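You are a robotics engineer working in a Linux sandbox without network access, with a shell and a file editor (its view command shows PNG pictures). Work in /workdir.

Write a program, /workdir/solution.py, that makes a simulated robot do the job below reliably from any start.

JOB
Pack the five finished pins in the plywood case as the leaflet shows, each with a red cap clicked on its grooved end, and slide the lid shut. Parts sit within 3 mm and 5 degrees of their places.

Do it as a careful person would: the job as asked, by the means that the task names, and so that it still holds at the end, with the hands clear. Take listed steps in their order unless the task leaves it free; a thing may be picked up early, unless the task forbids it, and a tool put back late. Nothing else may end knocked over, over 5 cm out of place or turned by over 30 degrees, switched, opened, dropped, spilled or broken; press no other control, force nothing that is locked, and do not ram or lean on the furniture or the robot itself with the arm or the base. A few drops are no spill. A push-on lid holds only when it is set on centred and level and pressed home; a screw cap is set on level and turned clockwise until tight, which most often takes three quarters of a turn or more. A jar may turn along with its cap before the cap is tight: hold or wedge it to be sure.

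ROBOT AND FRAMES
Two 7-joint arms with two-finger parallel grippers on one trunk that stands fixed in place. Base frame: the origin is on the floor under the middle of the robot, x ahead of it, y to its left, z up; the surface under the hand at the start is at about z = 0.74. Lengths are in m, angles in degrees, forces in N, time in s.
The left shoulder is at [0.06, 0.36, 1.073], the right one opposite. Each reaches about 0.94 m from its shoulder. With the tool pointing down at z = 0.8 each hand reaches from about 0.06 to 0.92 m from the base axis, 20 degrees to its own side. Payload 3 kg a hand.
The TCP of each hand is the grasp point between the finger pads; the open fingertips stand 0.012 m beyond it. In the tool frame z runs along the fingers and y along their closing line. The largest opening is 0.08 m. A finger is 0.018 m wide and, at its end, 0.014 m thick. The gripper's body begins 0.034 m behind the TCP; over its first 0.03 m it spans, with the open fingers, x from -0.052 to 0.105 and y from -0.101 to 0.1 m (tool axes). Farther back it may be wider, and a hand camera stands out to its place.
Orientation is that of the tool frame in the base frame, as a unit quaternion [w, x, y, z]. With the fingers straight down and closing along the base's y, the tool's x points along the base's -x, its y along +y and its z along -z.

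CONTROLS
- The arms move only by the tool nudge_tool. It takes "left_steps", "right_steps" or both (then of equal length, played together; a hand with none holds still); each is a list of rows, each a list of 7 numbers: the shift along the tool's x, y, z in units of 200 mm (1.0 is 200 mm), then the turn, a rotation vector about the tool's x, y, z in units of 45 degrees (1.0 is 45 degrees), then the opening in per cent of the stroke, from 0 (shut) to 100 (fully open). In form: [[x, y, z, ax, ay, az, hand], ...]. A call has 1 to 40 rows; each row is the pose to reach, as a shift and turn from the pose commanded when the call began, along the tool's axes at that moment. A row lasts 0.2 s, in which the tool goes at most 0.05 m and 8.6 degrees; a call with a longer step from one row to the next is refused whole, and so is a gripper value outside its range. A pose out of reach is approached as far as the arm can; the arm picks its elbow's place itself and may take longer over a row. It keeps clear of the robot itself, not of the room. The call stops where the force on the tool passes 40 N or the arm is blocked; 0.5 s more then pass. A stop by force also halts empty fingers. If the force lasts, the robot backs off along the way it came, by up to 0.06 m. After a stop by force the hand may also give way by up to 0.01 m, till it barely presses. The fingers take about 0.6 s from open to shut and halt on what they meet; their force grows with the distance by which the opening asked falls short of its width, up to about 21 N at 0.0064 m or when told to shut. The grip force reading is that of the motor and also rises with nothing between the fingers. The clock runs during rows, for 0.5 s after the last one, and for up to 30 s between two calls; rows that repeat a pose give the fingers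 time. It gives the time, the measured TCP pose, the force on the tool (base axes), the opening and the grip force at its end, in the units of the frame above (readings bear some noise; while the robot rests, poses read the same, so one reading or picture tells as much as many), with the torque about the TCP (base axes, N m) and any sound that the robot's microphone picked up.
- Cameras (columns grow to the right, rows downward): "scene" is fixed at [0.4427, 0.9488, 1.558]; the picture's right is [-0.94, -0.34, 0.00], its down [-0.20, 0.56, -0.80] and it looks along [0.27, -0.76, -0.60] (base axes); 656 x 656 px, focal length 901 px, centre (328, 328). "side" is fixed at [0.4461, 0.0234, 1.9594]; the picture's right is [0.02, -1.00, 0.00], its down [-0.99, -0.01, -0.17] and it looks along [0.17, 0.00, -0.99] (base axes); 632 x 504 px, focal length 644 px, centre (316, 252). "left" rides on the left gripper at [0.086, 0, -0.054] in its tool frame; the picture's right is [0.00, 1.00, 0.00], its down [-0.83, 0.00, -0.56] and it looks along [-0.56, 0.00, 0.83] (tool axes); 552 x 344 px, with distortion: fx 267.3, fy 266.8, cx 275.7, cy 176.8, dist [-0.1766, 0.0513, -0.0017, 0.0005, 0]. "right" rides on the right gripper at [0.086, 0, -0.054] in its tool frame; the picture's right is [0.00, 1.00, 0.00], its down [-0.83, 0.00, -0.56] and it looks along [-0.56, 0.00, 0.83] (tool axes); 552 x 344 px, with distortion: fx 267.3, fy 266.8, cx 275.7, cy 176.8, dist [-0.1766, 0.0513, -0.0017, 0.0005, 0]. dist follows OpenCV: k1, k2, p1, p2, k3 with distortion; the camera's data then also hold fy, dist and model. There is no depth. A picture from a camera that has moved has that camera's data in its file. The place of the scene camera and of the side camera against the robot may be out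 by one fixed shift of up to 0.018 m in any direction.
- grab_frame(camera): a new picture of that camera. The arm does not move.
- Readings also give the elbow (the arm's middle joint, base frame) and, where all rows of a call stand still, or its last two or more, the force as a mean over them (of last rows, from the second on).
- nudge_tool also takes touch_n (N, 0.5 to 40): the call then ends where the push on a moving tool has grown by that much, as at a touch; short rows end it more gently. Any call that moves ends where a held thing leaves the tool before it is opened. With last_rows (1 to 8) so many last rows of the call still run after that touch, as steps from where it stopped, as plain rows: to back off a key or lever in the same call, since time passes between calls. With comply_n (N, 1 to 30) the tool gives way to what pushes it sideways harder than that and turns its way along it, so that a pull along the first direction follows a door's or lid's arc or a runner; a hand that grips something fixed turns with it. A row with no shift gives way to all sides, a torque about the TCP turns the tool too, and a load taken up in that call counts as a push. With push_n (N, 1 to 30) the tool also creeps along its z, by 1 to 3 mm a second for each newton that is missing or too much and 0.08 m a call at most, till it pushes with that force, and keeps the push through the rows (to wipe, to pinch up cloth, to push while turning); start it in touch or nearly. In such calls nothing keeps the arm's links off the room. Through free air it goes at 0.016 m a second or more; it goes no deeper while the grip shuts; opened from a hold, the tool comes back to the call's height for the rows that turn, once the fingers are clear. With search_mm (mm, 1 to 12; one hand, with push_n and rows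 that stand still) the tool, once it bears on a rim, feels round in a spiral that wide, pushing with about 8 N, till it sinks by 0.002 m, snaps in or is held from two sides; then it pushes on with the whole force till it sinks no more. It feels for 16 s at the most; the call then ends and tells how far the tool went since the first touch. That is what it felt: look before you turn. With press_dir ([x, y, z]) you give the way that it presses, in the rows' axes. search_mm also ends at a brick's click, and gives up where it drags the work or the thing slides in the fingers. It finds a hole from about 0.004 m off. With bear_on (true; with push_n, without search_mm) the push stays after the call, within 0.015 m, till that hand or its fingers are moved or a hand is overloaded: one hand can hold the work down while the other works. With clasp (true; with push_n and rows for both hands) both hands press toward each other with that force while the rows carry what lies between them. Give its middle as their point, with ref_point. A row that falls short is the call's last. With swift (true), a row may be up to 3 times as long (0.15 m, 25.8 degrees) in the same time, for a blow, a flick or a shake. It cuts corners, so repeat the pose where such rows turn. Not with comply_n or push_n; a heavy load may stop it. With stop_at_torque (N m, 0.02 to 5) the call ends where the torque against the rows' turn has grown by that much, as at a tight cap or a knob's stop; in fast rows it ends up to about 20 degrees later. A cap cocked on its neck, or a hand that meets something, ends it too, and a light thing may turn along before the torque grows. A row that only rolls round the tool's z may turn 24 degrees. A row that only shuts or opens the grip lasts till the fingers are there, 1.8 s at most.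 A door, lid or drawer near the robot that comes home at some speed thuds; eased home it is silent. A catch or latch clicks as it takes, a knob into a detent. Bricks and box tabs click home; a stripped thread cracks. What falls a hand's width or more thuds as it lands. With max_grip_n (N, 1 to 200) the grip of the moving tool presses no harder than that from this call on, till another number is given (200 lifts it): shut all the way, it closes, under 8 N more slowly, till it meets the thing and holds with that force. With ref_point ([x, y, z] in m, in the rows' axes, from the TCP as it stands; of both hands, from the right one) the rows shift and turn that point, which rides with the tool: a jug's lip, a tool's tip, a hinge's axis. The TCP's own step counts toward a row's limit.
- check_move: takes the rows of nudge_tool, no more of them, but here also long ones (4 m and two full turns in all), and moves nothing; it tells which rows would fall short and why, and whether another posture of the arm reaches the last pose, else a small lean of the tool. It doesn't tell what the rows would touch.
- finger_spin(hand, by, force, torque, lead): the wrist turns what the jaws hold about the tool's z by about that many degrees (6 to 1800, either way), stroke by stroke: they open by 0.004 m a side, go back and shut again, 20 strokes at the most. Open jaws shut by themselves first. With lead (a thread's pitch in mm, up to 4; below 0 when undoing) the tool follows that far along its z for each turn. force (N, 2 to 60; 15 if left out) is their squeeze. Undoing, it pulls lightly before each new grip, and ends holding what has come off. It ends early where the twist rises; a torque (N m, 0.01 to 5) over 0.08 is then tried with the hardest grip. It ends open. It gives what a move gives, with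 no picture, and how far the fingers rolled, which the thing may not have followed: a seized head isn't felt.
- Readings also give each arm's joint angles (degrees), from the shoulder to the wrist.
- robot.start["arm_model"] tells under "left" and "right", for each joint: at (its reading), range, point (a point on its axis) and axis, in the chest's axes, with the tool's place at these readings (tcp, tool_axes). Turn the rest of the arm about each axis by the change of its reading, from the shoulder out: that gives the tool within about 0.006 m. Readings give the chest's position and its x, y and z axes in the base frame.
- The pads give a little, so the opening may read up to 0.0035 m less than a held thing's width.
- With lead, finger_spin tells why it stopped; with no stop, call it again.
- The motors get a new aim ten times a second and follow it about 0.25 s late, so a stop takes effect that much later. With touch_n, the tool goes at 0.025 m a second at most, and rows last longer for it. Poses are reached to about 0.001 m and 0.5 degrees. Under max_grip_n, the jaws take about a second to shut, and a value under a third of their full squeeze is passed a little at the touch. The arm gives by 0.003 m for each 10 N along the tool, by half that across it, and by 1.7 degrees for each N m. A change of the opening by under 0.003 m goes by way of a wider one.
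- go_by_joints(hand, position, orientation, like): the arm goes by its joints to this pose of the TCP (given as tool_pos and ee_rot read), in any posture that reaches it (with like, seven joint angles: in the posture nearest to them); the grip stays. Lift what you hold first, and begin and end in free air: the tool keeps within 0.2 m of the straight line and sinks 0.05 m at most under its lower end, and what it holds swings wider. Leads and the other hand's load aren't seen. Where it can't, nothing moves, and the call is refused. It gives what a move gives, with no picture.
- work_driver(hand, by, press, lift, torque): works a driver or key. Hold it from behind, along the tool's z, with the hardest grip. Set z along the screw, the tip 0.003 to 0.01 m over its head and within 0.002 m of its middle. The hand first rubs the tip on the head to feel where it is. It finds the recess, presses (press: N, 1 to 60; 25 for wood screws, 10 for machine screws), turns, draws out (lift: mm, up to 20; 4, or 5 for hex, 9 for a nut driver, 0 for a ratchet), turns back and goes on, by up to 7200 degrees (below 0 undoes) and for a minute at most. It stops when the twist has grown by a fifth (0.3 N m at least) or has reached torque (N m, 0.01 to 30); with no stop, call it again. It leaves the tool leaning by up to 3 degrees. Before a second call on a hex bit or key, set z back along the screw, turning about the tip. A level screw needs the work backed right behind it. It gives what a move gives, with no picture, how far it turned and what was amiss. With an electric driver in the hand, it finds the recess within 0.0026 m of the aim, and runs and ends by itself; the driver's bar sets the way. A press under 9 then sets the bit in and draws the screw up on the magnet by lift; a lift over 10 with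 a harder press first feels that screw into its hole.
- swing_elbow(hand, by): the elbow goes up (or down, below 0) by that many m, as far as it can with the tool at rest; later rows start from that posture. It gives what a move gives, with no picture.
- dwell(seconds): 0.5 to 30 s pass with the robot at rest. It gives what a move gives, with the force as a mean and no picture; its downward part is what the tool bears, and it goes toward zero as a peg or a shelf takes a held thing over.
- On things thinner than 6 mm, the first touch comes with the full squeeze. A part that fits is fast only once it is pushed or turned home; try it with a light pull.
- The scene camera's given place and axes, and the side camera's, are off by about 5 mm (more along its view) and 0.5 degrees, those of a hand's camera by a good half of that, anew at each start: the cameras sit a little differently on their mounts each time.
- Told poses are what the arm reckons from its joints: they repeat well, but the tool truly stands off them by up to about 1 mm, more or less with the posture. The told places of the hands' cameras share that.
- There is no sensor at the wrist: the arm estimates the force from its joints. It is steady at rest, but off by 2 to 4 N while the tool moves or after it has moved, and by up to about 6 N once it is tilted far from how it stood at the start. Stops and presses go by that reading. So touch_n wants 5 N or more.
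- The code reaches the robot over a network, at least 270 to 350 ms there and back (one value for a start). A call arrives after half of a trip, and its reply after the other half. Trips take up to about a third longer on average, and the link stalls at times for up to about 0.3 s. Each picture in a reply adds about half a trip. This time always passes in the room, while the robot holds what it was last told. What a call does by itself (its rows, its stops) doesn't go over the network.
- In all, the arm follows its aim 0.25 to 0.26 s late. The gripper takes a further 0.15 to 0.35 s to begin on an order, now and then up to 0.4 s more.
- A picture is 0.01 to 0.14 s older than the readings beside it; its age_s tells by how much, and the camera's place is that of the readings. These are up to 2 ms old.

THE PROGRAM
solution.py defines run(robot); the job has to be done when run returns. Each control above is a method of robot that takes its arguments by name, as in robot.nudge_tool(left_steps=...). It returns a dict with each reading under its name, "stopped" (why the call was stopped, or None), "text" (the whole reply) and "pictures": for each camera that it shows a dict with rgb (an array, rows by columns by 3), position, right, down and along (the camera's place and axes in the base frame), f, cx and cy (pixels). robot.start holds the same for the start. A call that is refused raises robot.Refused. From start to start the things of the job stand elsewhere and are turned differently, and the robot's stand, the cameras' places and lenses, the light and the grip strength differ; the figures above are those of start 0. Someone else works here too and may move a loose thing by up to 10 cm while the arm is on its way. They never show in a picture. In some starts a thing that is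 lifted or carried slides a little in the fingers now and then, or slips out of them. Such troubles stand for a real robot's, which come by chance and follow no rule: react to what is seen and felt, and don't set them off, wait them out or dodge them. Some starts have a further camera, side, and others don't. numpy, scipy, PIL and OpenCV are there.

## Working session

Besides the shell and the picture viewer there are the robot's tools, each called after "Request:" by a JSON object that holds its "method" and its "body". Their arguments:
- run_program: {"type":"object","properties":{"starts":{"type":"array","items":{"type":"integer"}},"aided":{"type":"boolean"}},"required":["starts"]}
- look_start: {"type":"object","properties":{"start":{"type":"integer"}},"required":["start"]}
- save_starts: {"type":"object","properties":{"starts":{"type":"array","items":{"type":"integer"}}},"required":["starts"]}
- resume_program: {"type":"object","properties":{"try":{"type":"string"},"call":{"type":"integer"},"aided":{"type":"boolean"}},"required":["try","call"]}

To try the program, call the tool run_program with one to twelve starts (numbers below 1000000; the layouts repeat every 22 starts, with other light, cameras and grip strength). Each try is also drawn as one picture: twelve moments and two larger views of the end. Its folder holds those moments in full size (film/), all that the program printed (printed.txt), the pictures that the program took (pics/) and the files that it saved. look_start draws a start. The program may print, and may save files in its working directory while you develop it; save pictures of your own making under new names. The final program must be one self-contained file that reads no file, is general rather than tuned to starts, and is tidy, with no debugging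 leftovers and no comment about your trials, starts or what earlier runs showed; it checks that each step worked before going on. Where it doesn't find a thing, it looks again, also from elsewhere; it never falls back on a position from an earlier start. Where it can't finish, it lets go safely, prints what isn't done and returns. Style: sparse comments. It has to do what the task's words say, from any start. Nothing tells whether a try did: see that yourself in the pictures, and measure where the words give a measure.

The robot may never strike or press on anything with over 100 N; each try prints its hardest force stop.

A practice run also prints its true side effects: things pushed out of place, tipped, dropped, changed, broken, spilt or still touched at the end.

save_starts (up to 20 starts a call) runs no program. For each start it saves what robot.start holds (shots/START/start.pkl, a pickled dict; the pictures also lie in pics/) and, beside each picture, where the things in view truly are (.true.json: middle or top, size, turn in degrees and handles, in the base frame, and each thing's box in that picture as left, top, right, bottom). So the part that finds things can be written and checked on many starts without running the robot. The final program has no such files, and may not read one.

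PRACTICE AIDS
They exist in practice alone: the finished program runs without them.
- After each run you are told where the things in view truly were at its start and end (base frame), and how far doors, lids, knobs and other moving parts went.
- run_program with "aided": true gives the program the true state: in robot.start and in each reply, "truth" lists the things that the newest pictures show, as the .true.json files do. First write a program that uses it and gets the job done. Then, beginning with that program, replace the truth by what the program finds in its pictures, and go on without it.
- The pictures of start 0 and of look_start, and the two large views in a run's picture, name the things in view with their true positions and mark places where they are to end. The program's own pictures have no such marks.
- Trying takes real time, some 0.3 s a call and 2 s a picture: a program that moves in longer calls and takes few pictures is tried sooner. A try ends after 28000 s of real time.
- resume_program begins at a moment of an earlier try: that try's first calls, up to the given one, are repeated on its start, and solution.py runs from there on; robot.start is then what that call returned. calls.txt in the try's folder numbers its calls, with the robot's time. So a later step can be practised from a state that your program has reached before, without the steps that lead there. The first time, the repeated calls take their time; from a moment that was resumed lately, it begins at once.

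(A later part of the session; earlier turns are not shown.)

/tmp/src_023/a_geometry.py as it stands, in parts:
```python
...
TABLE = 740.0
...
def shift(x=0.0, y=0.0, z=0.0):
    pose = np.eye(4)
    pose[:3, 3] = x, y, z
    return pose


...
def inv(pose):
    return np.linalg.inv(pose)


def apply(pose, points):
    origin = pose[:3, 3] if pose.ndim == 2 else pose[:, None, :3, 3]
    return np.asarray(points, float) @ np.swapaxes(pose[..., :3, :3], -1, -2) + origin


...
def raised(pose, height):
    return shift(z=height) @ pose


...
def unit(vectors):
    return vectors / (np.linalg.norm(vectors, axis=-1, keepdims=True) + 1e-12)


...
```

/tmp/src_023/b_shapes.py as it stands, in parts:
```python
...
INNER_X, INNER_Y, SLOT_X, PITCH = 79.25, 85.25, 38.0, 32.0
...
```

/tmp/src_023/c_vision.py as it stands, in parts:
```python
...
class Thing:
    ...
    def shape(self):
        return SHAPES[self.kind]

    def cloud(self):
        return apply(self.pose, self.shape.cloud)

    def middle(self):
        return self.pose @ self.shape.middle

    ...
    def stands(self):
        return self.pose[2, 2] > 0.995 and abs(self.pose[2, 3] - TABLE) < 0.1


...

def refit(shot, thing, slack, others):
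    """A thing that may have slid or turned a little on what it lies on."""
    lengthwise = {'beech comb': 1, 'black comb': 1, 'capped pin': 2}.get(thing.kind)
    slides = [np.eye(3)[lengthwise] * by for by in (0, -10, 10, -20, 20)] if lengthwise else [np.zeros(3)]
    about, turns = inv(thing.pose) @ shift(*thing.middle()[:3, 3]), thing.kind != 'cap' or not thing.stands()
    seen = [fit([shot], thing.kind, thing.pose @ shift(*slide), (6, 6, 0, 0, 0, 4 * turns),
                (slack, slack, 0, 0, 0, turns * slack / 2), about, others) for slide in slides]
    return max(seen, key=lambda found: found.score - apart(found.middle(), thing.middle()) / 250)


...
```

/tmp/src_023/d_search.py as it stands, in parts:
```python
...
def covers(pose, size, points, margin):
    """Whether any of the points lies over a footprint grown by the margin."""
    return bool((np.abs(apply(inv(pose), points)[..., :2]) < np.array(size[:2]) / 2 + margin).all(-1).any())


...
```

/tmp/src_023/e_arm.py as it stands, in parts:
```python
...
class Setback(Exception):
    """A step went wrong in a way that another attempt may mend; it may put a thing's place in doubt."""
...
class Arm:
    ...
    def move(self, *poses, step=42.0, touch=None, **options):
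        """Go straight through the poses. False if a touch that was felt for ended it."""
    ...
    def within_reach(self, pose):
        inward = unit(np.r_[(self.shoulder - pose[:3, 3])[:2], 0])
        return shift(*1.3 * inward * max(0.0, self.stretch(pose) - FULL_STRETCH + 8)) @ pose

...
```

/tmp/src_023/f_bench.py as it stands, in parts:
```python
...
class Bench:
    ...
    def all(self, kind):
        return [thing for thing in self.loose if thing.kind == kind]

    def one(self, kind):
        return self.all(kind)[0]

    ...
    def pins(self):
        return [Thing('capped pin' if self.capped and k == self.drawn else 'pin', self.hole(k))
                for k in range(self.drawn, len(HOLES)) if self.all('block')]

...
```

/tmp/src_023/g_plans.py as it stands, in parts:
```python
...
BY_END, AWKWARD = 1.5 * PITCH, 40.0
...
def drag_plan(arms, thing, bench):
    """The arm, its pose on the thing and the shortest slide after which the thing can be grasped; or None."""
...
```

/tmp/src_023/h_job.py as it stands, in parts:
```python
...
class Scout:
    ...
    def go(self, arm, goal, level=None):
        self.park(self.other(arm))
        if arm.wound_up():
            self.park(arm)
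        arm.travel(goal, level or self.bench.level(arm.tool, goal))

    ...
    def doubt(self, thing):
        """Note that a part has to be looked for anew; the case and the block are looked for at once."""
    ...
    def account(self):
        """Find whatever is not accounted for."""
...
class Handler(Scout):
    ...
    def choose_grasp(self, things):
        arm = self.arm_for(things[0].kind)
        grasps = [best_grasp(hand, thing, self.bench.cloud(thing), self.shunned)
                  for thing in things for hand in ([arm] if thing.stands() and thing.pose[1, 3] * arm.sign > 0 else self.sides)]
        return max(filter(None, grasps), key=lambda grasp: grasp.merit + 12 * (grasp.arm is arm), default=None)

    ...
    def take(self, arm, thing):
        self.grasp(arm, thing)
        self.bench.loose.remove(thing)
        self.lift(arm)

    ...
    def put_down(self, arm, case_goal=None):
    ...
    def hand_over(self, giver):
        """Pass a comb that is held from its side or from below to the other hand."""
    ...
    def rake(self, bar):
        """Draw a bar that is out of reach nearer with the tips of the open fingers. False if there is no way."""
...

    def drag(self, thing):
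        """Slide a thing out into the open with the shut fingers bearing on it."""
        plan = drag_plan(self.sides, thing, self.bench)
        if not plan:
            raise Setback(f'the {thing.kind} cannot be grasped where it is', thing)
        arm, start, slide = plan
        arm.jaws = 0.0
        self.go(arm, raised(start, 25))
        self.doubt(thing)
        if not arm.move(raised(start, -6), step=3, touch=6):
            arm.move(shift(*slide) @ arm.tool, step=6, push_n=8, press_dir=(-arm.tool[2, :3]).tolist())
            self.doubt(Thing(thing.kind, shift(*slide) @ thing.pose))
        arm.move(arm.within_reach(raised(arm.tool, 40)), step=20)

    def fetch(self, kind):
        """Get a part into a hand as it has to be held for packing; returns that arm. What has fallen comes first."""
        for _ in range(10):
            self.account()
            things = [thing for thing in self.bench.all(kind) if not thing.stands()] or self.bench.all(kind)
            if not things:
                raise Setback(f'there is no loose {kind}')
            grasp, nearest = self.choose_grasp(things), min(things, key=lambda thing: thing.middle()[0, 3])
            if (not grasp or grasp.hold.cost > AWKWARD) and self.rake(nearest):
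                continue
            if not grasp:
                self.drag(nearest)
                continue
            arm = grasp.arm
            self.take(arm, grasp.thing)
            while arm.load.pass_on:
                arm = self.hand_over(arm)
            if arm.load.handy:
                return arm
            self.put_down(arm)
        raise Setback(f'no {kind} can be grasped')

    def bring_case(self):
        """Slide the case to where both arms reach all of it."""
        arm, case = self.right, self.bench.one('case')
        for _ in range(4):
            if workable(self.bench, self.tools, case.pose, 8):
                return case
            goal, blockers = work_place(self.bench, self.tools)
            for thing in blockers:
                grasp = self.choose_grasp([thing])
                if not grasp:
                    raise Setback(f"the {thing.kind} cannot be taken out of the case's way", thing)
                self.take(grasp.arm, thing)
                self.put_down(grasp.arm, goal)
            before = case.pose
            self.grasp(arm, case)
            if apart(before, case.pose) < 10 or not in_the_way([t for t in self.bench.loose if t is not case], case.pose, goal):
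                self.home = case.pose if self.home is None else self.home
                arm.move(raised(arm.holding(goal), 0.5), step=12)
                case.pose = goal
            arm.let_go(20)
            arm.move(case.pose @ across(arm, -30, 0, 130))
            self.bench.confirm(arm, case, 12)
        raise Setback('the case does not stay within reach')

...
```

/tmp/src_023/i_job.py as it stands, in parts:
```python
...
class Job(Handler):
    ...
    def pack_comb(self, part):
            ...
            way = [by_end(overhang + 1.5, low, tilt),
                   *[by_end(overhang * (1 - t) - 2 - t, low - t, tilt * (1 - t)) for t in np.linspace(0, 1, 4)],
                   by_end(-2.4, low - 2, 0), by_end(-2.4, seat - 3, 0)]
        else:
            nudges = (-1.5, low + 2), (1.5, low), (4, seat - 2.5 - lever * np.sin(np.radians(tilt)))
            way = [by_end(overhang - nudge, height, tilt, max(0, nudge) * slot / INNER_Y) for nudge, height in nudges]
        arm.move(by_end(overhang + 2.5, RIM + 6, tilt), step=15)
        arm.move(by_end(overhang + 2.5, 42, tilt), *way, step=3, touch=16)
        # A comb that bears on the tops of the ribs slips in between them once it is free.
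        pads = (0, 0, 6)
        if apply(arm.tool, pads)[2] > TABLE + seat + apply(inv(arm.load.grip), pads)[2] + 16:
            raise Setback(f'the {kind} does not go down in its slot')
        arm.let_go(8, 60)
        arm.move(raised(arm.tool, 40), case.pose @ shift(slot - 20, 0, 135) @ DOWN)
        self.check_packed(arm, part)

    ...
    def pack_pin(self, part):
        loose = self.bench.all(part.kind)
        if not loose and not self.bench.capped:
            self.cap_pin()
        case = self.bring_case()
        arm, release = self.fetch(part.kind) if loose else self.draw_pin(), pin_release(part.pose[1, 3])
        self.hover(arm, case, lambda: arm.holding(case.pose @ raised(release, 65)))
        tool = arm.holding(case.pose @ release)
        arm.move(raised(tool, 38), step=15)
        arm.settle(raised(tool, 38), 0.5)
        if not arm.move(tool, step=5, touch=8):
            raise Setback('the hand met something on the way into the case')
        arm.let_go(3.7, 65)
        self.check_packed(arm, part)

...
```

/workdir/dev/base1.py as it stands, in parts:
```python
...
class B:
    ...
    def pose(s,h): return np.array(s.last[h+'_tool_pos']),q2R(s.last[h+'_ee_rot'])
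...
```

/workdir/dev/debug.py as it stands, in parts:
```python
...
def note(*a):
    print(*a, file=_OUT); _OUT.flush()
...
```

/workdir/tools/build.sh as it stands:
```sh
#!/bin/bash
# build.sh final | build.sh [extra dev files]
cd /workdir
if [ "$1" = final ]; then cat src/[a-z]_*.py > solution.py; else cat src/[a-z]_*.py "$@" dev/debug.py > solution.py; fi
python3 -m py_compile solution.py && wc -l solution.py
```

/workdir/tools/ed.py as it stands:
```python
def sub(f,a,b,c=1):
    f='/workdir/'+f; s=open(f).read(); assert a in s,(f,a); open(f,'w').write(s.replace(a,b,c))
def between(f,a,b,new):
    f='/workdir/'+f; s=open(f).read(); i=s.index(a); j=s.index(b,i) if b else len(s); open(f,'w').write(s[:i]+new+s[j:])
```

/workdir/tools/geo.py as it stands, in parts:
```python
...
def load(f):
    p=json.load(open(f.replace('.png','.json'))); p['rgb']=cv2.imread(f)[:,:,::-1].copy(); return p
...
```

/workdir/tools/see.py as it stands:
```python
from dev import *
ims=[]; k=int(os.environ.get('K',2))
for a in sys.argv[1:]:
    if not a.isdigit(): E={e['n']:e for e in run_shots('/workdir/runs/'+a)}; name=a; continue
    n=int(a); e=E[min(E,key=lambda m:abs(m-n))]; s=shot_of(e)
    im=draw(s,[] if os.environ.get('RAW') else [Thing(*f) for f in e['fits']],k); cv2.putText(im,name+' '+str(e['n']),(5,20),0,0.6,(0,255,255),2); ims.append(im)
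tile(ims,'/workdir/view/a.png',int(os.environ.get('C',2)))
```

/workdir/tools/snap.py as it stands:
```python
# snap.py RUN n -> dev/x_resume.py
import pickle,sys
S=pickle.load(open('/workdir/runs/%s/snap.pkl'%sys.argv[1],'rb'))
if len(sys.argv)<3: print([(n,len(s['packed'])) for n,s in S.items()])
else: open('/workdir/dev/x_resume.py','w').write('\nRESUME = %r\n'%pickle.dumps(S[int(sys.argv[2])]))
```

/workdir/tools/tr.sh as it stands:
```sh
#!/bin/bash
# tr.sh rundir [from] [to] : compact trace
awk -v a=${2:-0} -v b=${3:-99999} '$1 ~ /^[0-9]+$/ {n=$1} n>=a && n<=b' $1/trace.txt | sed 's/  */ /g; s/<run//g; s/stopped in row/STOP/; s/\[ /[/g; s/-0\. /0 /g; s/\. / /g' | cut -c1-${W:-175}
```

View /workdir/view/a.png

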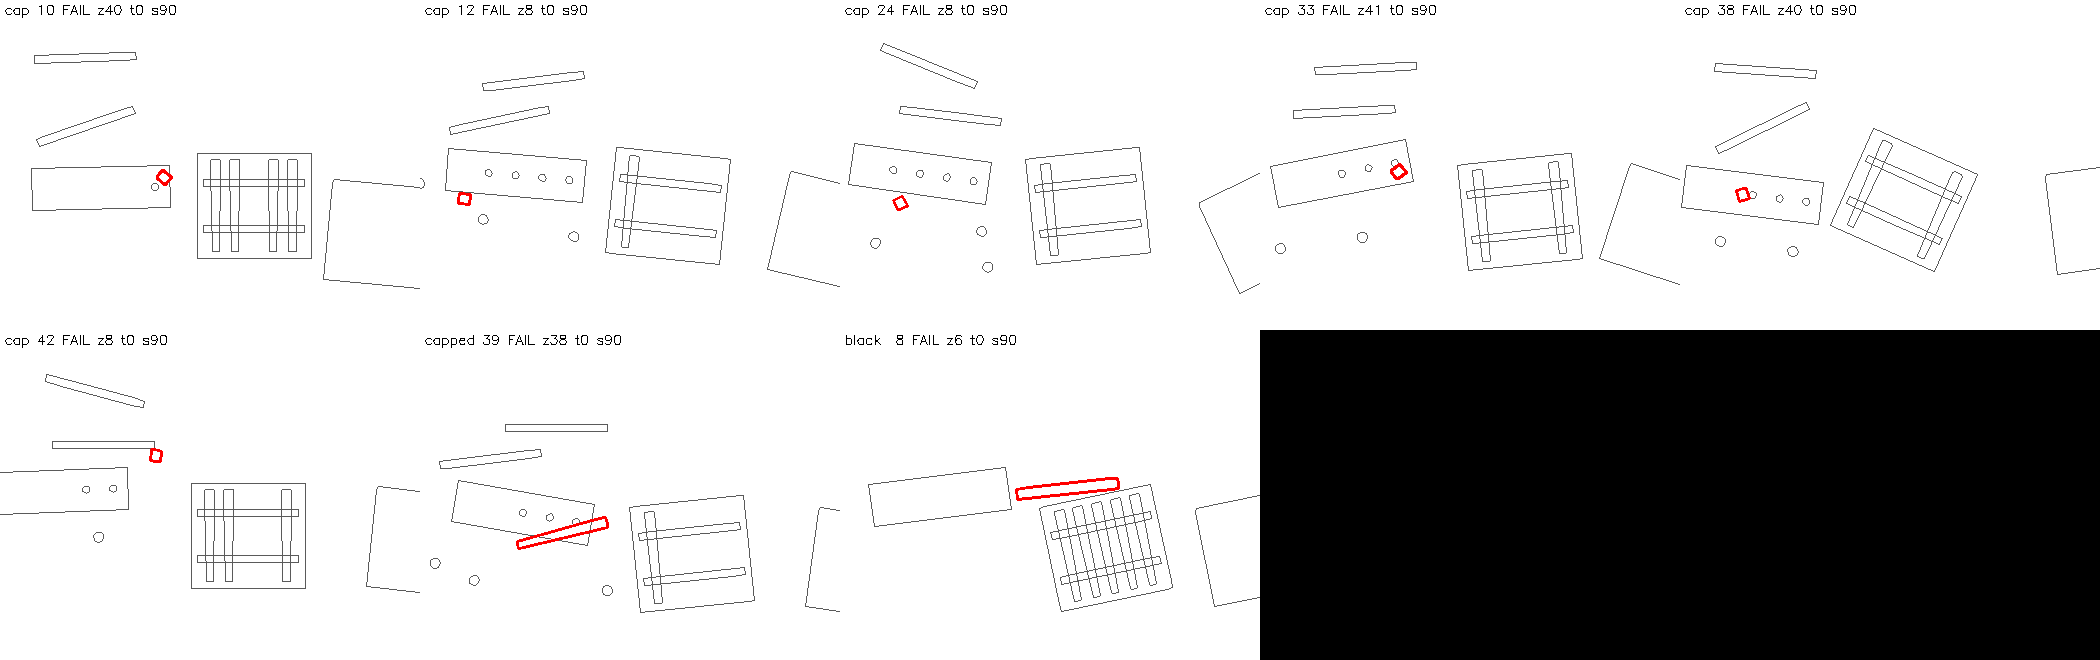

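```bash
cd /workdir && ./py - <<'EOF'
from ed import *
between('src/h_job.py','    def drag(self, thing):','    def bring_case(self):','''    def drag(self, thing):
        """Slide a thing out into the open with the shut fingers bearing on it. False if there is no way."""
        plan = drag_plan(self.sides, thing, self.bench)
        if not plan:
            return False
        arm, start, slide = plan
        arm.jaws = 0.0
        self.go(arm, raised(start, 25))
        self.doubt(thing)
        if not arm.move(raised(start, -6), step=3, touch=6):
            arm.move(shift(*slide) @ arm.tool, step=6, push_n=8, press_dir=(-arm.tool[2, :3]).tolist())
            self.doubt(Thing(thing.kind, shift(*slide) @ thing.pose))
        arm.move(arm.within_reach(raised(arm.tool, 40)), step=20)
        return True

    def tackle(self, things):
        """Take one of the things, or move one to where it can be taken. False if there is no way."""
        grasp, nearest = self.choose_grasp(things), min(things, key=lambda thing: thing.middle()[0, 3])
        if (not grasp or grasp.hold.cost > AWKWARD) and self.rake(nearest):
            return True
        if not grasp:
            return self.drag(nearest)
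        self.take(grasp.arm, grasp.thing)
        return True

    def fetch(self, kind):
        """Get a part into a hand as it has to be held for packing; returns that arm. What has fallen comes first."""
        for _ in range(10):
            self.account()
            things = self.bench.all(kind)
            groups = [[thing for thing in things if thing.stands() == stands] for stands in (False, True)]
            if not any(map(self.tackle, filter(None, groups))):
                raise Setback(f'no {kind} can be grasped where it is', *things[:1])
            for arm in [arm for arm in self.sides if arm.load]:
                while arm.load.pass_on:
                    arm = self.hand_over(arm)
                if arm.load.handy:
                    return arm
                self.put_down(arm)
        raise Setback(f'no {kind} can be grasped as it has to be')

''')
sub('src/i_job.py','''        loose = self.bench.all(part.kind)
        if not loose and not self.bench.capped:
''','''        bench, case = self.bench, self.bench.one('case')
        # A pin that has fallen out of the fingers' reach waits until the block is empty, unless it is in the case.
        loose = [pin for pin in bench.all(part.kind)
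                 if not bench.pins() or covers(case.pose, case.shape.size, pin.cloud(), 0) or self.choose_grasp([pin])]
        if not loose and not bench.capped:
''')
sub('src/i_job.py','''        # A comb that bears on the tops of the ribs slips in between them once it is free.
        pads = (0, 0, 6)
        if apply(arm.tool, pads)[2] > TABLE + seat + apply(inv(arm.load.grip), pads)[2] + 16:
''','''
        def proud():
            return apply(arm.tool, (0, 0, 6))[2] - apply(inv(arm.load.grip), (0, 0, 6))[2] - TABLE - seat

        for _ in range(2):
            if kind == 'black comb' and proud() > 8:
                arm.move(raised(arm.tool, 3))
                nudged = shift(*5 * arm.sign * case.pose[:3, 1]) @ arm.tool
                arm.move(nudged, shift(*2 * arm.sign * case.pose[:3, 1]) @ raised(nudged, -proud() - 2), step=3, touch=16)
        # A comb that bears on the tops of the ribs slips in between them once it is free.
        if proud() > 16:
''')
EOF
cat dev/x_ins.py; ./py tools/snap.py 022_start15 | tail -5; ls runs | tail -30
```

```text
def _truth(case):
    T = _TRUTH[0]; c = [o for o in T if o['name'].endswith('case') or o['name'] == 'case' or 'case' in o['name']][0]
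    P = shift(*1000 * np.array(c['centre'][:2]), TABLE) @ turn(z=c['yaw'] + 90)
    return [(apply(inv(P), 1000 * np.array(o['centre'])), o['tilt'], round(o['yaw'] - c['yaw'], 1)) for o in T if 'black' in o['name'] and abs(apply(inv(P), 1000 * np.array(o['centre']))[0] - _SLOT[0]) < 20]
_SLOT = [0]; _HELD = [None]
_let_go = Arm.let_go
def _lg(self, wider, back=40.0):
    if back == 60 and self.load:
        st = self.stopped; self.look(); _HELD[0] = (bool(st), round(self.tool[2, 3] - TABLE, 1), _truth(_JOB[0].bench.one('case')))
    _let_go(self, wider, back)
Arm.let_go = _lg
def _work(self):
    part = self.bench.todo()[0]; _SLOT[0] = part.pose[0, 3]
    for rep in range(14):
      try:
        self.account()
        if part in self.bench.packed:
            self.bench.packed.remove(part); self.bench.loose.append(Thing(part.kind, self.bench.one('case').pose @ part.pose))
        before = self.bring_case().pose
        try: self.pack_comb(part)
        finally: note('   REP', _HELD[0], 'after', _truth(self.bench.one('case')), 'case', untwist(inv(before) @ self.bench.one('case').pose)[[0, 1, 5]]); _HELD[0] = None
      except Setback as s:
        print('SETBACK', s); self.draw_back()
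        if s.doubted: self.doubt(s.doubted)
        self.empty_hands()
    raise Impasse('test')
Job.work = _work
[(20, 0), (53, 0), (67, 1), (91, 2), (131, 2), (147, 3), (183, 4), (219, 5), (256, 6), (279, 6), (318, 7), (343, 7), (471, 7), (495, 7), (514, 7), (533, 7), (558, 7), (578, 7), (600, 7)]
010_start20
010_start8
010_start9
011_start0
012_start0
013_start1
013_start10
013_start17
013_start9
014_start1
014_start10
014_start2
014_start20
015_start10
015_start2
015_start20
015_start3
015_start4
015_start5
016_start3
017_start3
018_start6
018_start7
019_start7
020_start6
021_start6
022_start11
022_start14
022_start15
022_start16
```

```bash
cd /workdir && cat > dev/x_off.py <<'EOF'

_hover = Handler.hover; _K = [0]
def _hv(self, arm, thing, over):
    s = _hover(self, arm, thing, over)
    if thing.kind == 'case':
        k = (2, 3, 4, 5, 3, 4, 5, 6)[_K[0] % 8]; _K[0] += 1
        thing.pose = thing.pose @ shift(y=-arm.sign * k); note('   OFFSET', k)
    return s
Handler.hover = _hv
EOF
sed -i 's/range(14)/range(globals().get("REPS", 14))/' dev/x_ins.py; echo "REPS=8" > dev/x_cfg.py
./py tools/snap.py 018_start6 290; tools/build.sh dev/x_resume.py dev/x_cfg.py dev/x_ins.py dev/x_off.py
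```

```text
2020 solution.py
```

Request:
{"method": "resume_program", "body": {"try": "018_start6", "call": 290, "aided": true}}

```text
start 6: the program ran to its end; ended at 1202 s after 244 calls; force stops 0; side effects: none; picture: runs/023_start6/film.png
truly, at the start (base frame, m): plywood case middle [0.798, -0.045, 0.769], turned -89.0 degrees; beech comb middle [0.904, -0.251, 0.75], turned -106.0 degrees; black comb middle [0.849, 0.226, 0.748], turned -93.0 degrees; beech comb middle [0.795, -0.291, 0.75], turned -88.0 degrees; black comb middle [0.919, 0.233, 0.748], turned -67.0 degrees; finished steel pin middle [0.757, 0.337, 0.823], turned -84.0 degrees; finished steel pin middle [0.761, 0.292, 0.823], turned -84.0 degrees; finished steel pin middle [0.766, 0.247, 0.823], turned -84.0 degrees; finished steel pin middle [0.771, 0.202, 0.823], turned -84.0 degrees; finished steel pin middle [0.776, 0.158, 0.823], turned -84.0 degrees; sliding plywood lid middle [0.646, -0.347, 0.752], turned -75.0 degrees; red end cap middle [0.557, 0.307, 0.749], turned -97.0 degrees; red end cap middle [0.685, 0.166, 0.749], turned -61.0 degrees; red end cap middle [0.585, 0.128, 0.749], turned -121.0 degrees; red end cap middle [0.588, 0.208, 0.749], turned -61.0 degrees; red end cap middle [0.592, 0.17, 0.749], turned -59.0 degrees
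truly, at the end (base frame, m): plywood case middle [0.689, -0.018, 0.769], turned -93.0 degrees; beech comb middle [0.652, -0.017, 0.756], turned -93.0 degrees; black comb middle [0.727, -0.021, 0.775], turned -93.0 degrees; beech comb middle [0.727, -0.021, 0.756], turned -93.0 degrees; black comb middle [0.653, -0.016, 0.783], turned -92.0 degrees; finished steel pin middle [0.693, 0.045, 0.766], turned -93.0 degrees; finished steel pin middle [0.686, -0.083, 0.766], turned -93.0 degrees; finished steel pin middle [0.691, 0.013, 0.766], turned -93.0 degrees; finished steel pin middle [0.688, -0.051, 0.766], turned -93.0 degrees; finished steel pin middle [0.689, -0.019, 0.766], turned -93.0 degrees; sliding plywood lid middle [0.646, -0.347, 0.752], turned -75.0 degrees; red end cap middle [0.762, 0.042, 0.766], turned -93.0 degrees; red end cap middle [0.755, -0.086, 0.766], turned -93.0 degrees; red end cap middle [0.758, -0.022, 0.766], turned -93.0 degrees; red end cap middle [0.76, 0.01, 0.766], turned 87.0 degrees; red end cap middle [0.757, -0.054, 0.766], turned 87.0 degrees
[340] SETBACK not all is in its place after the black comb was let go
[409] SETBACK not all is in its place after the black comb was let go
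[441] SETBACK not all is in its place after the black comb was let go
[533] Not done, as a capped pin is nowhere to be seen. Still to go in: 1 x capped pin, 1 x black comb, 1 x lid.
```

```bash
cd /workdir && grep -E "REP|OFFSET|#####|STRAY| pack_comb" runs/023_start6/trace.txt | grep -v "<pack_comb" | cut -c1-190 | head -90
```

```text
   OFFSET 2
317 671.0 l pack_comb<run<run [654.4 -26.8  97. ] yaw -89.0 [-11.9  -0.3] w 11.0 F [-0.4  1.8  0.2] q 9 46 26 94 -13 38 -52  
318 676.1 l pack_comb<run<run [653.2 -22.9  47.6] yaw -89.1 [-11.   -0.6] w 11.0 F [ 2.2 -2.3  9.6] q 11 51 24 93 -15 34 -51  
319 LOOK l pack_comb<run<run drift [ 0.1  1.3 -0.2]
322 684.7 l pack_comb<run<run [634.2 -44.4 134.7] yaw 1.1 [-0.   0.2] w 19.0 F [ 0.5 -0.4  0.4] q 31 40 5 90 -4 51 39  
   REP (False, np.float64(47.8), [(array([-38. ,   0.7,  38. ]), 2, 0.0)]) after [(array([-38. ,  -0.3,  35. ]), 0, 0.0)] case [-0.5  1.5 -0.2]
   OFFSET 3
332 702.1 l pack_comb<run<run [653.3 -26.6  96.3] yaw -89.2 [-13.6  -0.7] w 11.0 F [0.8 0.4 0.7] q 8 46 27 95 -12 36 -53  
333 706.8 l pack_comb<run<run [654.5 -23.7  59.8] yaw -89.4 [-12.9  -0.5] w 11.0 F [ 1.1 -2.   1.7] q 9 50 25 94 -14 34 -54  stopped in row 19 (left hand): the force on the tool changed by a
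334 708.3 l pack_comb<run<run [654.2 -21.2  62.5] yaw -89.4 [-13.2  -0.1] w 11.0 F [1.  0.6 0.6] q 8 49 26 94 -13 34 -54  
335 711.2 l pack_comb<run<run [654.1 -16.4  51.2] yaw -89.5 [-12.6  -0.5] w 11.0 F [ 2.6 -1.5  1.7] q 9 50 25 94 -14 33 -54  stopped in row 9 (left hand): the force on the tool changed by as
336 LOOK l pack_comb<run<run drift [-0.1  1.3 -0.3]
339 719.4 l pack_comb<run<run [635.  -44.8 134.5] yaw 0.8 [ 0.  -0.5] w 19.0 F [0.1 0.7 0.7] q 31 40 5 90 -4 50 38  
   REP (True, np.float64(51.5), [(array([-37.,   0.,  43.]), 6, 1.0)]) after [(array([-37.,   1.,  43.]), 6, 0.0)] case [-0.6  6.2 -1.1]
##### SETBACK not all is in its place after the black comb was let go
      STRAY black comb [653.7 -33.6 770. ] found 4s
      STRAY black comb [653.1 -35.6 770. ] found 4s
   OFFSET 4
366 787.6 l pack_comb<run<run [653.4 -20.6  95.8] yaw -90.6 [-11.8  -0.3] w 11.0 F [0.7 0.9 0.2] q 22 42 11 95 4 37 -65  
367 792.2 l pack_comb<run<run [653.6 -19.4  60.7] yaw -90.7 [-11.9  -0.3] w 11.0 F [ 0.3 -1.8  1.7] q 22 46 11 94 4 34 -65  stopped in row 19 (left hand): the force on the tool changed by as
368 793.7 l pack_comb<run<run [653.5 -17.2  62.9] yaw -90.6 [-11.8  -0.3] w 11.0 F [-0.1  1.3  0.6] q 21 46 11 95 4 34 -65  
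369 796.7 l pack_comb<run<run [653.2 -12.7  51. ] yaw -90.9 [-11.8  -0.3] w 11.0 F [ 0.4 -1.8  3.2] q 21 47 11 95 4 33 -66  stopped in row 9 (left hand): the force on the tool changed by as 
370 LOOK l pack_comb<run<run drift [-0.1  1.2  0. ]
373 804.8 l pack_comb<run<run [633.  -37.6 134.8] yaw -0.8 [-0.3 -0.1] w 19.0 F [0.6 1.  0.5] q 42 39 -9 91 8 50 30  
   REP (True, np.float64(51.0), [(array([-38. ,   0.3,  42. ]), 5, 0.0)]) after [(array([-38. ,  -0.7,  35. ]), 0, 0.0)] case [ 0.9  2.5 -0.4]
   OFFSET 5
383 821.8 l pack_comb<run<run [652.2 -19.   96.2] yaw -91.3 [-11.9  -0.1] w 11.0 F [1.5 0.2 1. ] q 20 42 13 96 3 37 -65  
384 826.6 l pack_comb<run<run [653.4 -16.8  60.6] yaw -91.5 [-12.1  -0.1] w 11.0 F [-0.3 -2.6  2. ] q 20 46 13 95 3 34 -65  stopped in row 20 (left hand): the force on the tool changed by as
385 828.1 l pack_comb<run<run [653.7 -15.7  63.1] yaw -90.8 [-12.3   0.2] w 11.0 F [ 1.2  0.6 -1. ] q 20 46 13 95 3 34 -65  
386 830.7 l pack_comb<run<run [653.5 -11.6  49.4] yaw -91.1 [-11.7  -0.1] w 11.0 F [-1.8 -3.6  9.9] q 20 47 12 94 2 34 -65  
387 LOOK l pack_comb<run<run drift [-0.1  1.3 -0. ]
390 839.3 l pack_comb<run<run [633.6 -35.5 135. ] yaw -0.6 [0.  0.1] w 19.0 F [0.6 1.  1.3] q 41 39 -8 91 7 50 30  
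   REP (False, np.float64(49.4), [(array([-38. ,   0.3,  40. ]), 4, 0.0)]) after [(array([-38. ,  -0.7,  35. ]), 0, 0.0)] case [ 0.3  0.9 -0.2]
   OFFSET 3
400 856.5 l pack_comb<run<run [652.5 -18.   97.6] yaw -90.9 [-13.3   0.6] w 11.0 F [0.9 0.2 0.6] q 17 43 16 96 2 37 -64  
401 861.0 l pack_comb<run<run [654.4 -16.6  61.4] yaw -91.2 [-13.    0.3] w 11.0 F [ 0.3 -1.6  2.6] q 18 46 14 94 3 34 -66  stopped in row 19 (left hand): the force on the tool changed by as
402 862.5 l pack_comb<run<run [654.2 -15.2  63.7] yaw -91.1 [-13.1   0.4] w 11.0 F [ 0.2 -0.7  1. ] q 18 46 14 95 3 34 -66  
403 865.2 l pack_comb<run<run [654.6  -8.2  52.2] yaw -90.8 [-12.8   0.4] w 11.0 F [-1.   0.1 14.8] q 18 47 14 95 2 33 -66  
404 LOOK l pack_comb<run<run drift [-0.1  1.5 -0.1]
408 875.2 l pack_comb<run<run [633.7 -33.2 134.5] yaw -1.0 [ 0.3 -0.2] w 19.0 F [0.  0.6 0.3] q 40 39 -7 92 5 50 30  
   REP (False, np.float64(52.3), [(array([-36. ,  -0.3,  43. ]), 6, 1.0)]) after [(array([-37. ,  -0.3,  43. ]), 6, 1.0)] case [-0.9  6.1 -1. ]
##### SETBACK not all is in its place after the black comb was let go
      STRAY black comb [652.9 -23.1 770. ] found 4s
      STRAY black comb [654.6 -23.3 770. ] found 4s
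   OFFSET 4
433 930.9 l pack_comb<run<run [652.3  -9.9  97.3] yaw -92.1 [-12.4   0.1] w 11.0 F [1.8 1.1 0.6] q 21 41 10 97 7 37 -68  
434 935.5 l pack_comb<run<run [653.8  -7.6  61.1] yaw -92.3 [-12.3   0.1] w 11.0 F [ 1.3 -2.9  4.3] q 21 45 10 96 6 34 -69  stopped in row 19 (left hand): the force on the tool changed by as
435 937.0 l pack_comb<run<run [653.6  -6.   63. ] yaw -92.3 [-12.4   0.2] w 11.0 F [ 1.  -1.5  0.8] q 21 45 11 96 6 34 -69  
436 939.9 l pack_comb<run<run [654.1   1.6  51.9] yaw -92.0 [-11.8   0. ] w 11.0 F [0.5 0.3 2.9] q 21 46 10 96 6 33 -69  stopped in row 9 (left hand): the force on the tool changed by as muc
437 LOOK l pack_comb<run<run drift [-0.1  1.6 -0.1]
440 948.0 l pack_comb<run<run [633.1 -26.9 135.4] yaw -2.1 [-0.2 -0.3] w 19.0 F [ 0.6  0.8 -0.1] q 43 38 -10 93 8 49 27  
   REP (True, np.float64(52.0), [(array([-36.1,   0.1,  43. ]), 6, 1.0)]) after [(array([-36.1,   0.1,  43. ]), 6, 1.0)] case [-0.  -4.1  0.1]
##### SETBACK not all is in its place after the black comb was let go
      STRAY capped pin [691.5 -28.6 770. ] none 2s
      STRAY capped pin [691.5 -28.6 770. ] none 3s
      STRAY capped pin [620. 100. 770.] none 3s
      STRAY capped pin [840. 100. 770.] none 2s
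      STRAY capped pin [ 620. -100.  770.] none 3s
      STRAY capped pin [ 840. -100.  770.] none 2s
      STRAY capped pin [620. 300. 770.] none 3s
      STRAY capped pin [840. 300. 770.] none 2s
      STRAY capped pin [ 620. -300.  770.] none 3s
      STRAY capped pin [ 840. -300.  770.] none 2s
      STRAY capped pin [620. 480. 770.] none 3s
      STRAY capped pin [840. 480. 770.] none 1s
      STRAY capped pin [ 620. -480.  770.] none 2s
      STRAY capped pin [ 840. -480.  770.] none 2s
##### Not done, as a capped pin is nowhere to be seen. Still to go in: 1 x capped pin, 1 x black comb, 1 x lid.
```

```bash
cd /workdir && W=185 tools/tr.sh runs/023_start6 440 456; K=2 C=2 ./py tools/see.py 023_start6 441 455
```

```text
440 948.0 l pack_comb [633.1 -26.9 135.4] yaw -2.1 [-0.2 -0.3] w 19.0 F [0.6 0.8 -0.1] q 43 38 -10 93 8 49 27 
441 LOOK l check_packed<pack_comb drift [-0.2 0.1 0 ]
 fit confirm<check_packed<pack_comb case [690.1 -28.4 0 0 0 -2.7] d [-0.8 0.2 0 0 0 -0.9] 0.60 ERR [1.1 -10.4 0 ] tilt 0/0 yaw 0.3
 fit find<confirm<check_packed case [692.9 31.3 0 0 0 -2.7] d [2 3.9 0 0 0 -2.7] 0.38 ERR [3.9 49.3 0 ] tilt 0/0 yaw 0.3
 fit offset<sits<review capped pin [615.6 -27.9 26.4 126.8 -0.9 127 ] d [0 0.3 0.7 1 0.1 0 ] 0.37 ERR [1.6 -9.9 0.5] tilt 90/90
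 fit offset<sits<review black comb [652.9 -28.3 21.3 -6.3 0.1 -1.8] d [0 0 -5.8 -6.3 0 0 ] 0.61 ERR [0 -11.4 -13.3] tilt 6/6 yaw 0.2
 REP (True, np.float64(52.0), [(array([-36.1, 0.1, 43 ]), 6, 1.0)]) after [(array([-36.1, 0.1, 43 ]), 6, 1.0)] case [0 -4.1 0.1]
##### SETBACK not all is in its place after the black comb was let go
442 950.0 l set_jaws<let_go<draw_back [633.1 -26.9 135.4] yaw -2.1 [-0.2 -0.3] w 19.0 F [0.5 0.7 0.2] q 43 38 -10 93 8 49 27 
443 951.7 l let_go<draw_back [633.1 -26.8 164.8] yaw -2.1 [-0.2 -0.3] w 19.0 F [-0.2 1.5 0.9] q 43 36 -10 93 8 52 27 
444 953.3 l rise<draw_back [633.4 -26.5 225.1] yaw -2.1 [-0.2 -0.3] w 19.0 F [0.8 0.6 0.1] q 44 31 -12 91 8 58 28 
445 955.2 l travel<go<look_round [634.5 -28.4 260.2] yaw 0.0 [0.1 0.5] w 80.0 F [0.3 -1.1 1.3] q 44 30 -13 87 7 64 30 
446 LOOK l look_round<hunt<account drift [-0.1 -0.2 0 ]
447 959.2 l travel<go<look_round [675.8 26.8 259.6] yaw -74.9 [-0.1 0.1] w 80.0 F [-0.1 -0.5 0.3] q 29 30 -1 86 1 64 -47 
448 LOOK l look_round<hunt<account drift [-0.3 1.3 -0.4]
449 963.6 l travel<go<look_round [739.8 -0.2 260.3] yaw -150.2 [0.2 -0.2] w 80.0 F [0.6 0.7 0.1] q 23 48 9 58 -7 75 -120 
450 LOOK l look_round<hunt<account drift [1 1.7 -0.2]
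 fit look_round<hunt<account case [689.9 -32.6 0 0 0 -2.7] d [-1 -4 0 0 0 -0.9] 0.65 ERR [0.9 -14.6 0 ] tilt 0/0 yaw 0.3
 STRAY capped pin [691.5 -28.6 770 ] none 2s
451 972.1 l travel<go<look_round [661 -27.7 135 ] yaw 0.1 [-0.1 0 ] w 80.0 F [0.7 0.4 1.3] q 44 43 -15 86 13 53 26 
452 LOOK l look_round<hunt<account drift [-0.1 0.3 -0.2]
453 976.5 l travel<go<look_round [683.4 -0.7 134.4] yaw -74.9 [0.3 -0.2] w 80.0 F [-0.3 0.4 0.4] q 32 43 -2 84 1 53 -45 
454 LOOK l look_round<hunt<account drift [0.1 0.9 -0.1]
455 981.2 l travel<go<look_round [716 -14 134.6] yaw -150.1 [0.2 0.1] w 80.0 F [0.9 0.1 1.4] q 22 51 12 70 -11 60 -115 
456 LOOK l look_round<hunt<account drift [0.7 1.7 -0.4]
 fit look_round<hunt<account case [689.6 -28.7 0 0 0 -2.7] d [-1.3 -0.2 0 0 0 -0.9] 0.70 ERR [0.6 -10.7 0 ] tilt 0/0 yaw 0.3
 fit offset<sits<claim capped pin [614 -25.8 26.4 125.4 -2.6 126.7] d [0.7 0.4 -1 -0.6 0.6 0 ] 0.48 ERR [-0.1 -9.9 1.2] tilt 90/89
 fit claim<hunt<account capped pin [777.3 157.3 8 0 0 6.3] d [0 0 0 0 0 0.] 0.05 ERR [84.2 112.4 57 ] tilt 90/0
 STRAY capped pin [691.5 -28.6 770 ] none 3s
```

View /workdir/view/a.png

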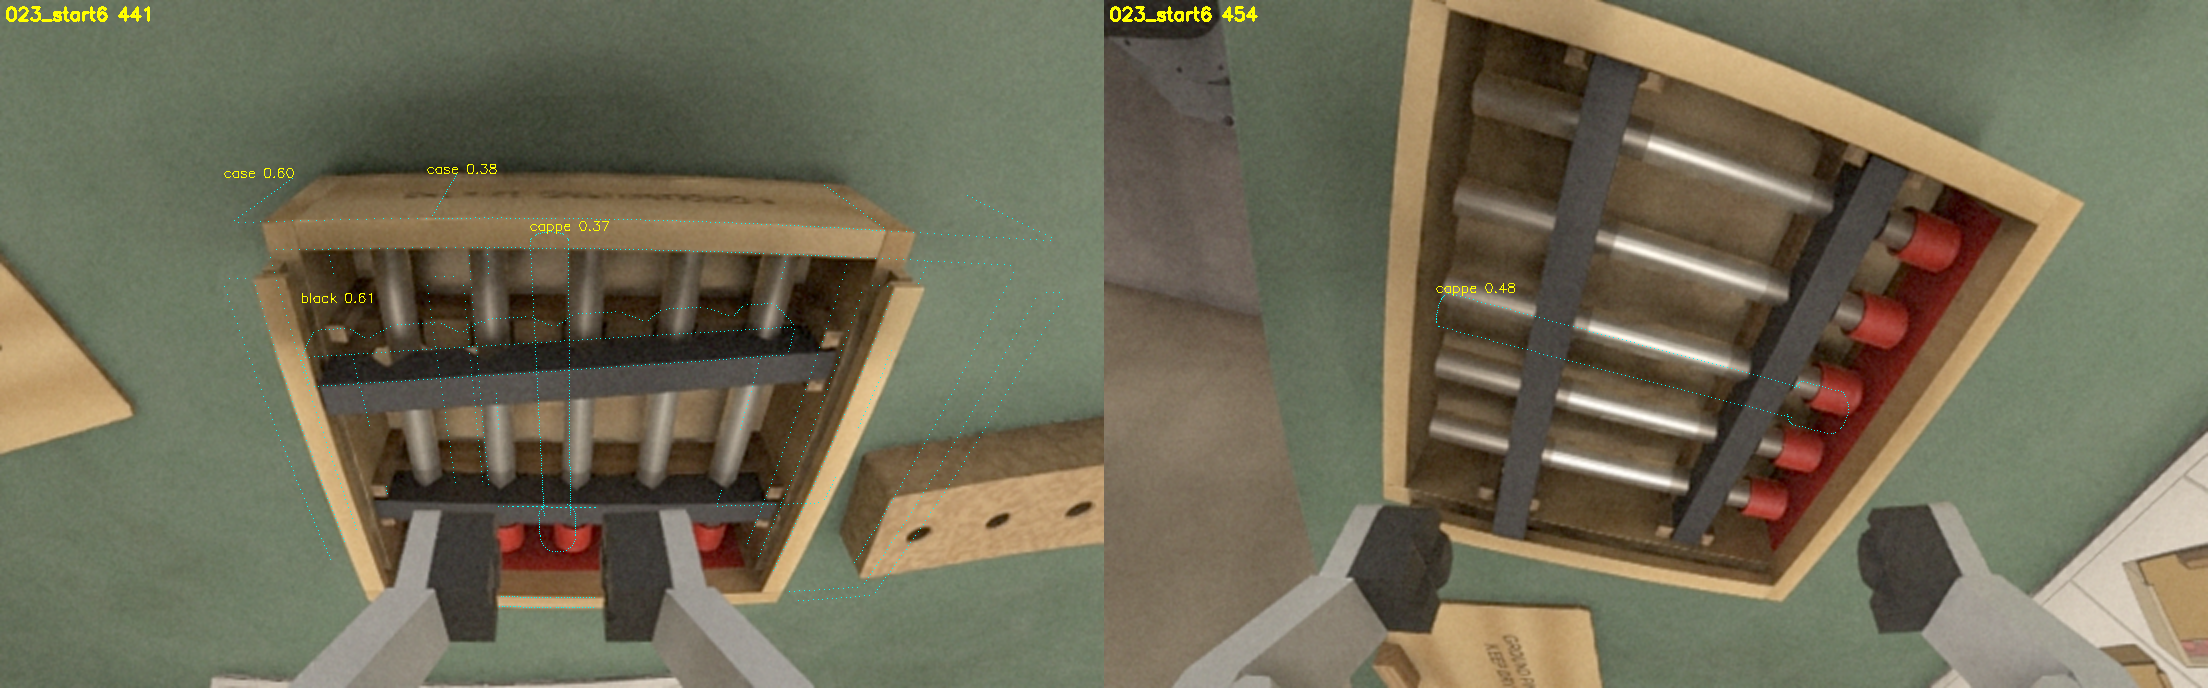

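```bash
cd /workdir && grep -h "fit.* case " runs/01[5-8]*/trace.txt | grep -v "calibrate\|find" | awk '{for(i=1;i<=NF;i++) if($i=="ERR") print $(i-1)}' | sort -n | awk '{a[NR]=$1} END{print NR, a[1],a[int(NR*.02)+1],a[int(NR*.1)],a[int(NR/2)],a[NR]}'
./py - <<'EOF'
from ed import *
sub('src/c_vision.py','''    lengthwise = {'beech comb': 1, 'black comb': 1, 'capped pin': 2}.get(thing.kind)
    slides = [np.eye(3)[lengthwise] * by for by in (0, -10, 10, -20, 20)] if lengthwise else [np.zeros(3)]
''','''    axes = {'beech comb': [1, 1], 'black comb': [1, 1], 'capped pin': [2, 2], 'case': [0, 1]}.get(thing.kind, [])
    slides = [np.zeros(3)] + [np.eye(3)[axis] * way * (10 + 10 * (axis in axes[:k])) for k, axis in enumerate(axes) for way in (-1, 1)]
''')
between('src/c_vision.py','def refit(shot','    about, turns','''# Shifts by which a part's edges can be taken for one another.
ALIASES = {'case': [(10, 0, 0), (0, 10, 0)], 'capped pin': [(0, 0, 10), (0, 0, 20)],
           **dict.fromkeys(('beech comb', 'black comb'), [(0, 10, 0), (0, 20, 0)])}


def refit(shot, thing, slack, others):
    """A thing that may have slid or turned a little on what it lies on."""
    slides = [np.zeros(3)] + [way * np.array(alias) for alias in ALIASES.get(thing.kind, ()) for way in (-1, 1)]
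''')
between('src/i_job.py','''                nudged = shift(*5''','''        # A comb that bears''','''                nudge = shift(*2 * unit(case.pose[:3, :2] @ (slot, arm.sign * INNER_Y)))
                arm.move(nudge @ nudge @ arm.tool, nudge @ nudge @ nudge @ raised(arm.tool, -proud() - 2), step=3, touch=16)
''')
EOF
tools/build.sh dev/x_resume.py dev/x_cfg.py dev/x_ins.py dev/x_off.py
```

```text
200 0.09 0.69 0.77 0.91 1.00
2024 solution.py
```

Request:
{"method": "resume_program", "body": {"try": "018_start6", "call": 290, "aided": true}}

```text
start 6: the program ran to its end; ended at 1009 s after 178 calls; force stops 0; side effects: none; picture: runs/024_start6/film.png
truly, at the start (base frame, m): plywood case middle [0.798, -0.045, 0.769], turned -89.0 degrees; beech comb middle [0.904, -0.251, 0.75], turned -106.0 degrees; black comb middle [0.849, 0.226, 0.748], turned -93.0 degrees; beech comb middle [0.795, -0.291, 0.75], turned -88.0 degrees; black comb middle [0.919, 0.233, 0.748], turned -67.0 degrees; finished steel pin middle [0.757, 0.337, 0.823], turned -84.0 degrees; finished steel pin middle [0.761, 0.292, 0.823], turned -84.0 degrees; finished steel pin middle [0.766, 0.247, 0.823], turned -84.0 degrees; finished steel pin middle [0.771, 0.202, 0.823], turned -84.0 degrees; finished steel pin middle [0.776, 0.158, 0.823], turned -84.0 degrees; sliding plywood lid middle [0.646, -0.347, 0.752], turned -75.0 degrees; red end cap middle [0.557, 0.307, 0.749], turned -97.0 degrees; red end cap middle [0.685, 0.166, 0.749], turned -61.0 degrees; red end cap middle [0.585, 0.128, 0.749], turned -121.0 degrees; red end cap middle [0.588, 0.208, 0.749], turned -61.0 degrees; red end cap middle [0.592, 0.17, 0.749], turned -59.0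 degrees
truly, at the end (base frame, m): plywood case middle [0.69, -0.024, 0.769], turned -91.0 degrees; beech comb middle [0.651, -0.023, 0.756], turned -92.0 degrees; black comb middle [0.727, -0.025, 0.775], turned -91.0 degrees; beech comb middle [0.727, -0.025, 0.756], turned -92.0 degrees; black comb middle [0.652, -0.023, 0.775], turned -91.0 degrees; finished steel pin middle [0.692, 0.04, 0.766], turned -92.0 degrees; finished steel pin middle [0.687, -0.088, 0.766], turned -92.0 degrees; finished steel pin middle [0.69, 0.008, 0.766], turned -92.0 degrees; finished steel pin middle [0.688, -0.056, 0.766], turned -92.0 degrees; finished steel pin middle [0.689, -0.024, 0.766], turned -92.0 degrees; sliding plywood lid middle [0.646, -0.347, 0.752], turned -75.0 degrees; red end cap middle [0.761, 0.038, 0.766], turned -92.0 degrees; red end cap middle [0.756, -0.09, 0.766], turned -92.0 degrees; red end cap middle [0.758, -0.026, 0.766], turned -92.0 degrees; red end cap middle [0.759, 0.006, 0.766], turned 88.0 degrees; red end cap middle [0.757, -0.058, 0.766], turned 88.0 degrees
[378] SETBACK not all is in its place after the black comb was let go
[464] Not done, as test. Still to go in: 1 x lid.
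```

```bash
cd /workdir && grep -E "REP|OFFSET|#####|STRAY" runs/024_start6/trace.txt | cut -c1-190
```

```text
   OFFSET 2
   REP (False, np.float64(50.2), [(array([-38.,   1.,  41.]), 5, 0.0)]) after [(array([-38.,  -1.,  35.]), 0, 0.0)] case [-0.8  4.8 -0.7]
   OFFSET 3
   REP (False, np.float64(47.8), [(array([-39.,   0.,  37.]), 2, 0.0)]) after [(array([-38.,  -1.,  35.]), 0, 0.0)] case [-0.   0.1 -0.1]
   OFFSET 4
   REP (False, np.float64(47.8), [(array([-38.,   0.,  38.]), 3, 0.0)]) after [(array([-38.,   0.,  35.]), 0, 0.0)] case [ 0.6  2.1 -0.2]
   OFFSET 5
   REP (True, np.float64(59.3), [(array([-41.,  -4.,  53.]), 10, 0.0)]) after [(array([-42.,  -4.,  53.]), 10, 0.0)] case [-0.5  1.5 -0.4]
##### SETBACK not all is in its place after the black comb was let go
      STRAY black comb [654.2 -32.8 770. ] found 5s
      STRAY black comb [649.4 -37.2 770. ] found 5s
   OFFSET 3
   REP (True, np.float64(50.8), [(array([-38. ,   0.3,  42. ]), 5, 0.0)]) after [(array([-38. ,  -0.7,  35. ]), 0, 0.0)] case [ 0.1  4.  -0.4]
   OFFSET 4
   REP (False, np.float64(51.4), [(array([-39. ,   0.3,  42. ]), 5, 0.0)]) after [(array([-38. ,   0.3,  35. ]), 0, 0.0)] case [-0.4  2.4 -0.3]
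   OFFSET 5
   REP (False, np.float64(50.9), [(array([-38. ,   0.3,  42. ]), 5, 0.0)]) after [(array([-38. ,   0.3,  35. ]), 0, 0.0)] case [ 0.   1.1 -0.2]
   OFFSET 6
   REP (False, np.float64(49.6), [(array([-39. ,   0.3,  40. ]), 4, 0.0)]) after [(array([-38. ,   0.3,  35. ]), 0, 0.0)] case [ 0.5  0.8 -0.1]
##### Not done, as test. Still to go in: 1 x lid.
```

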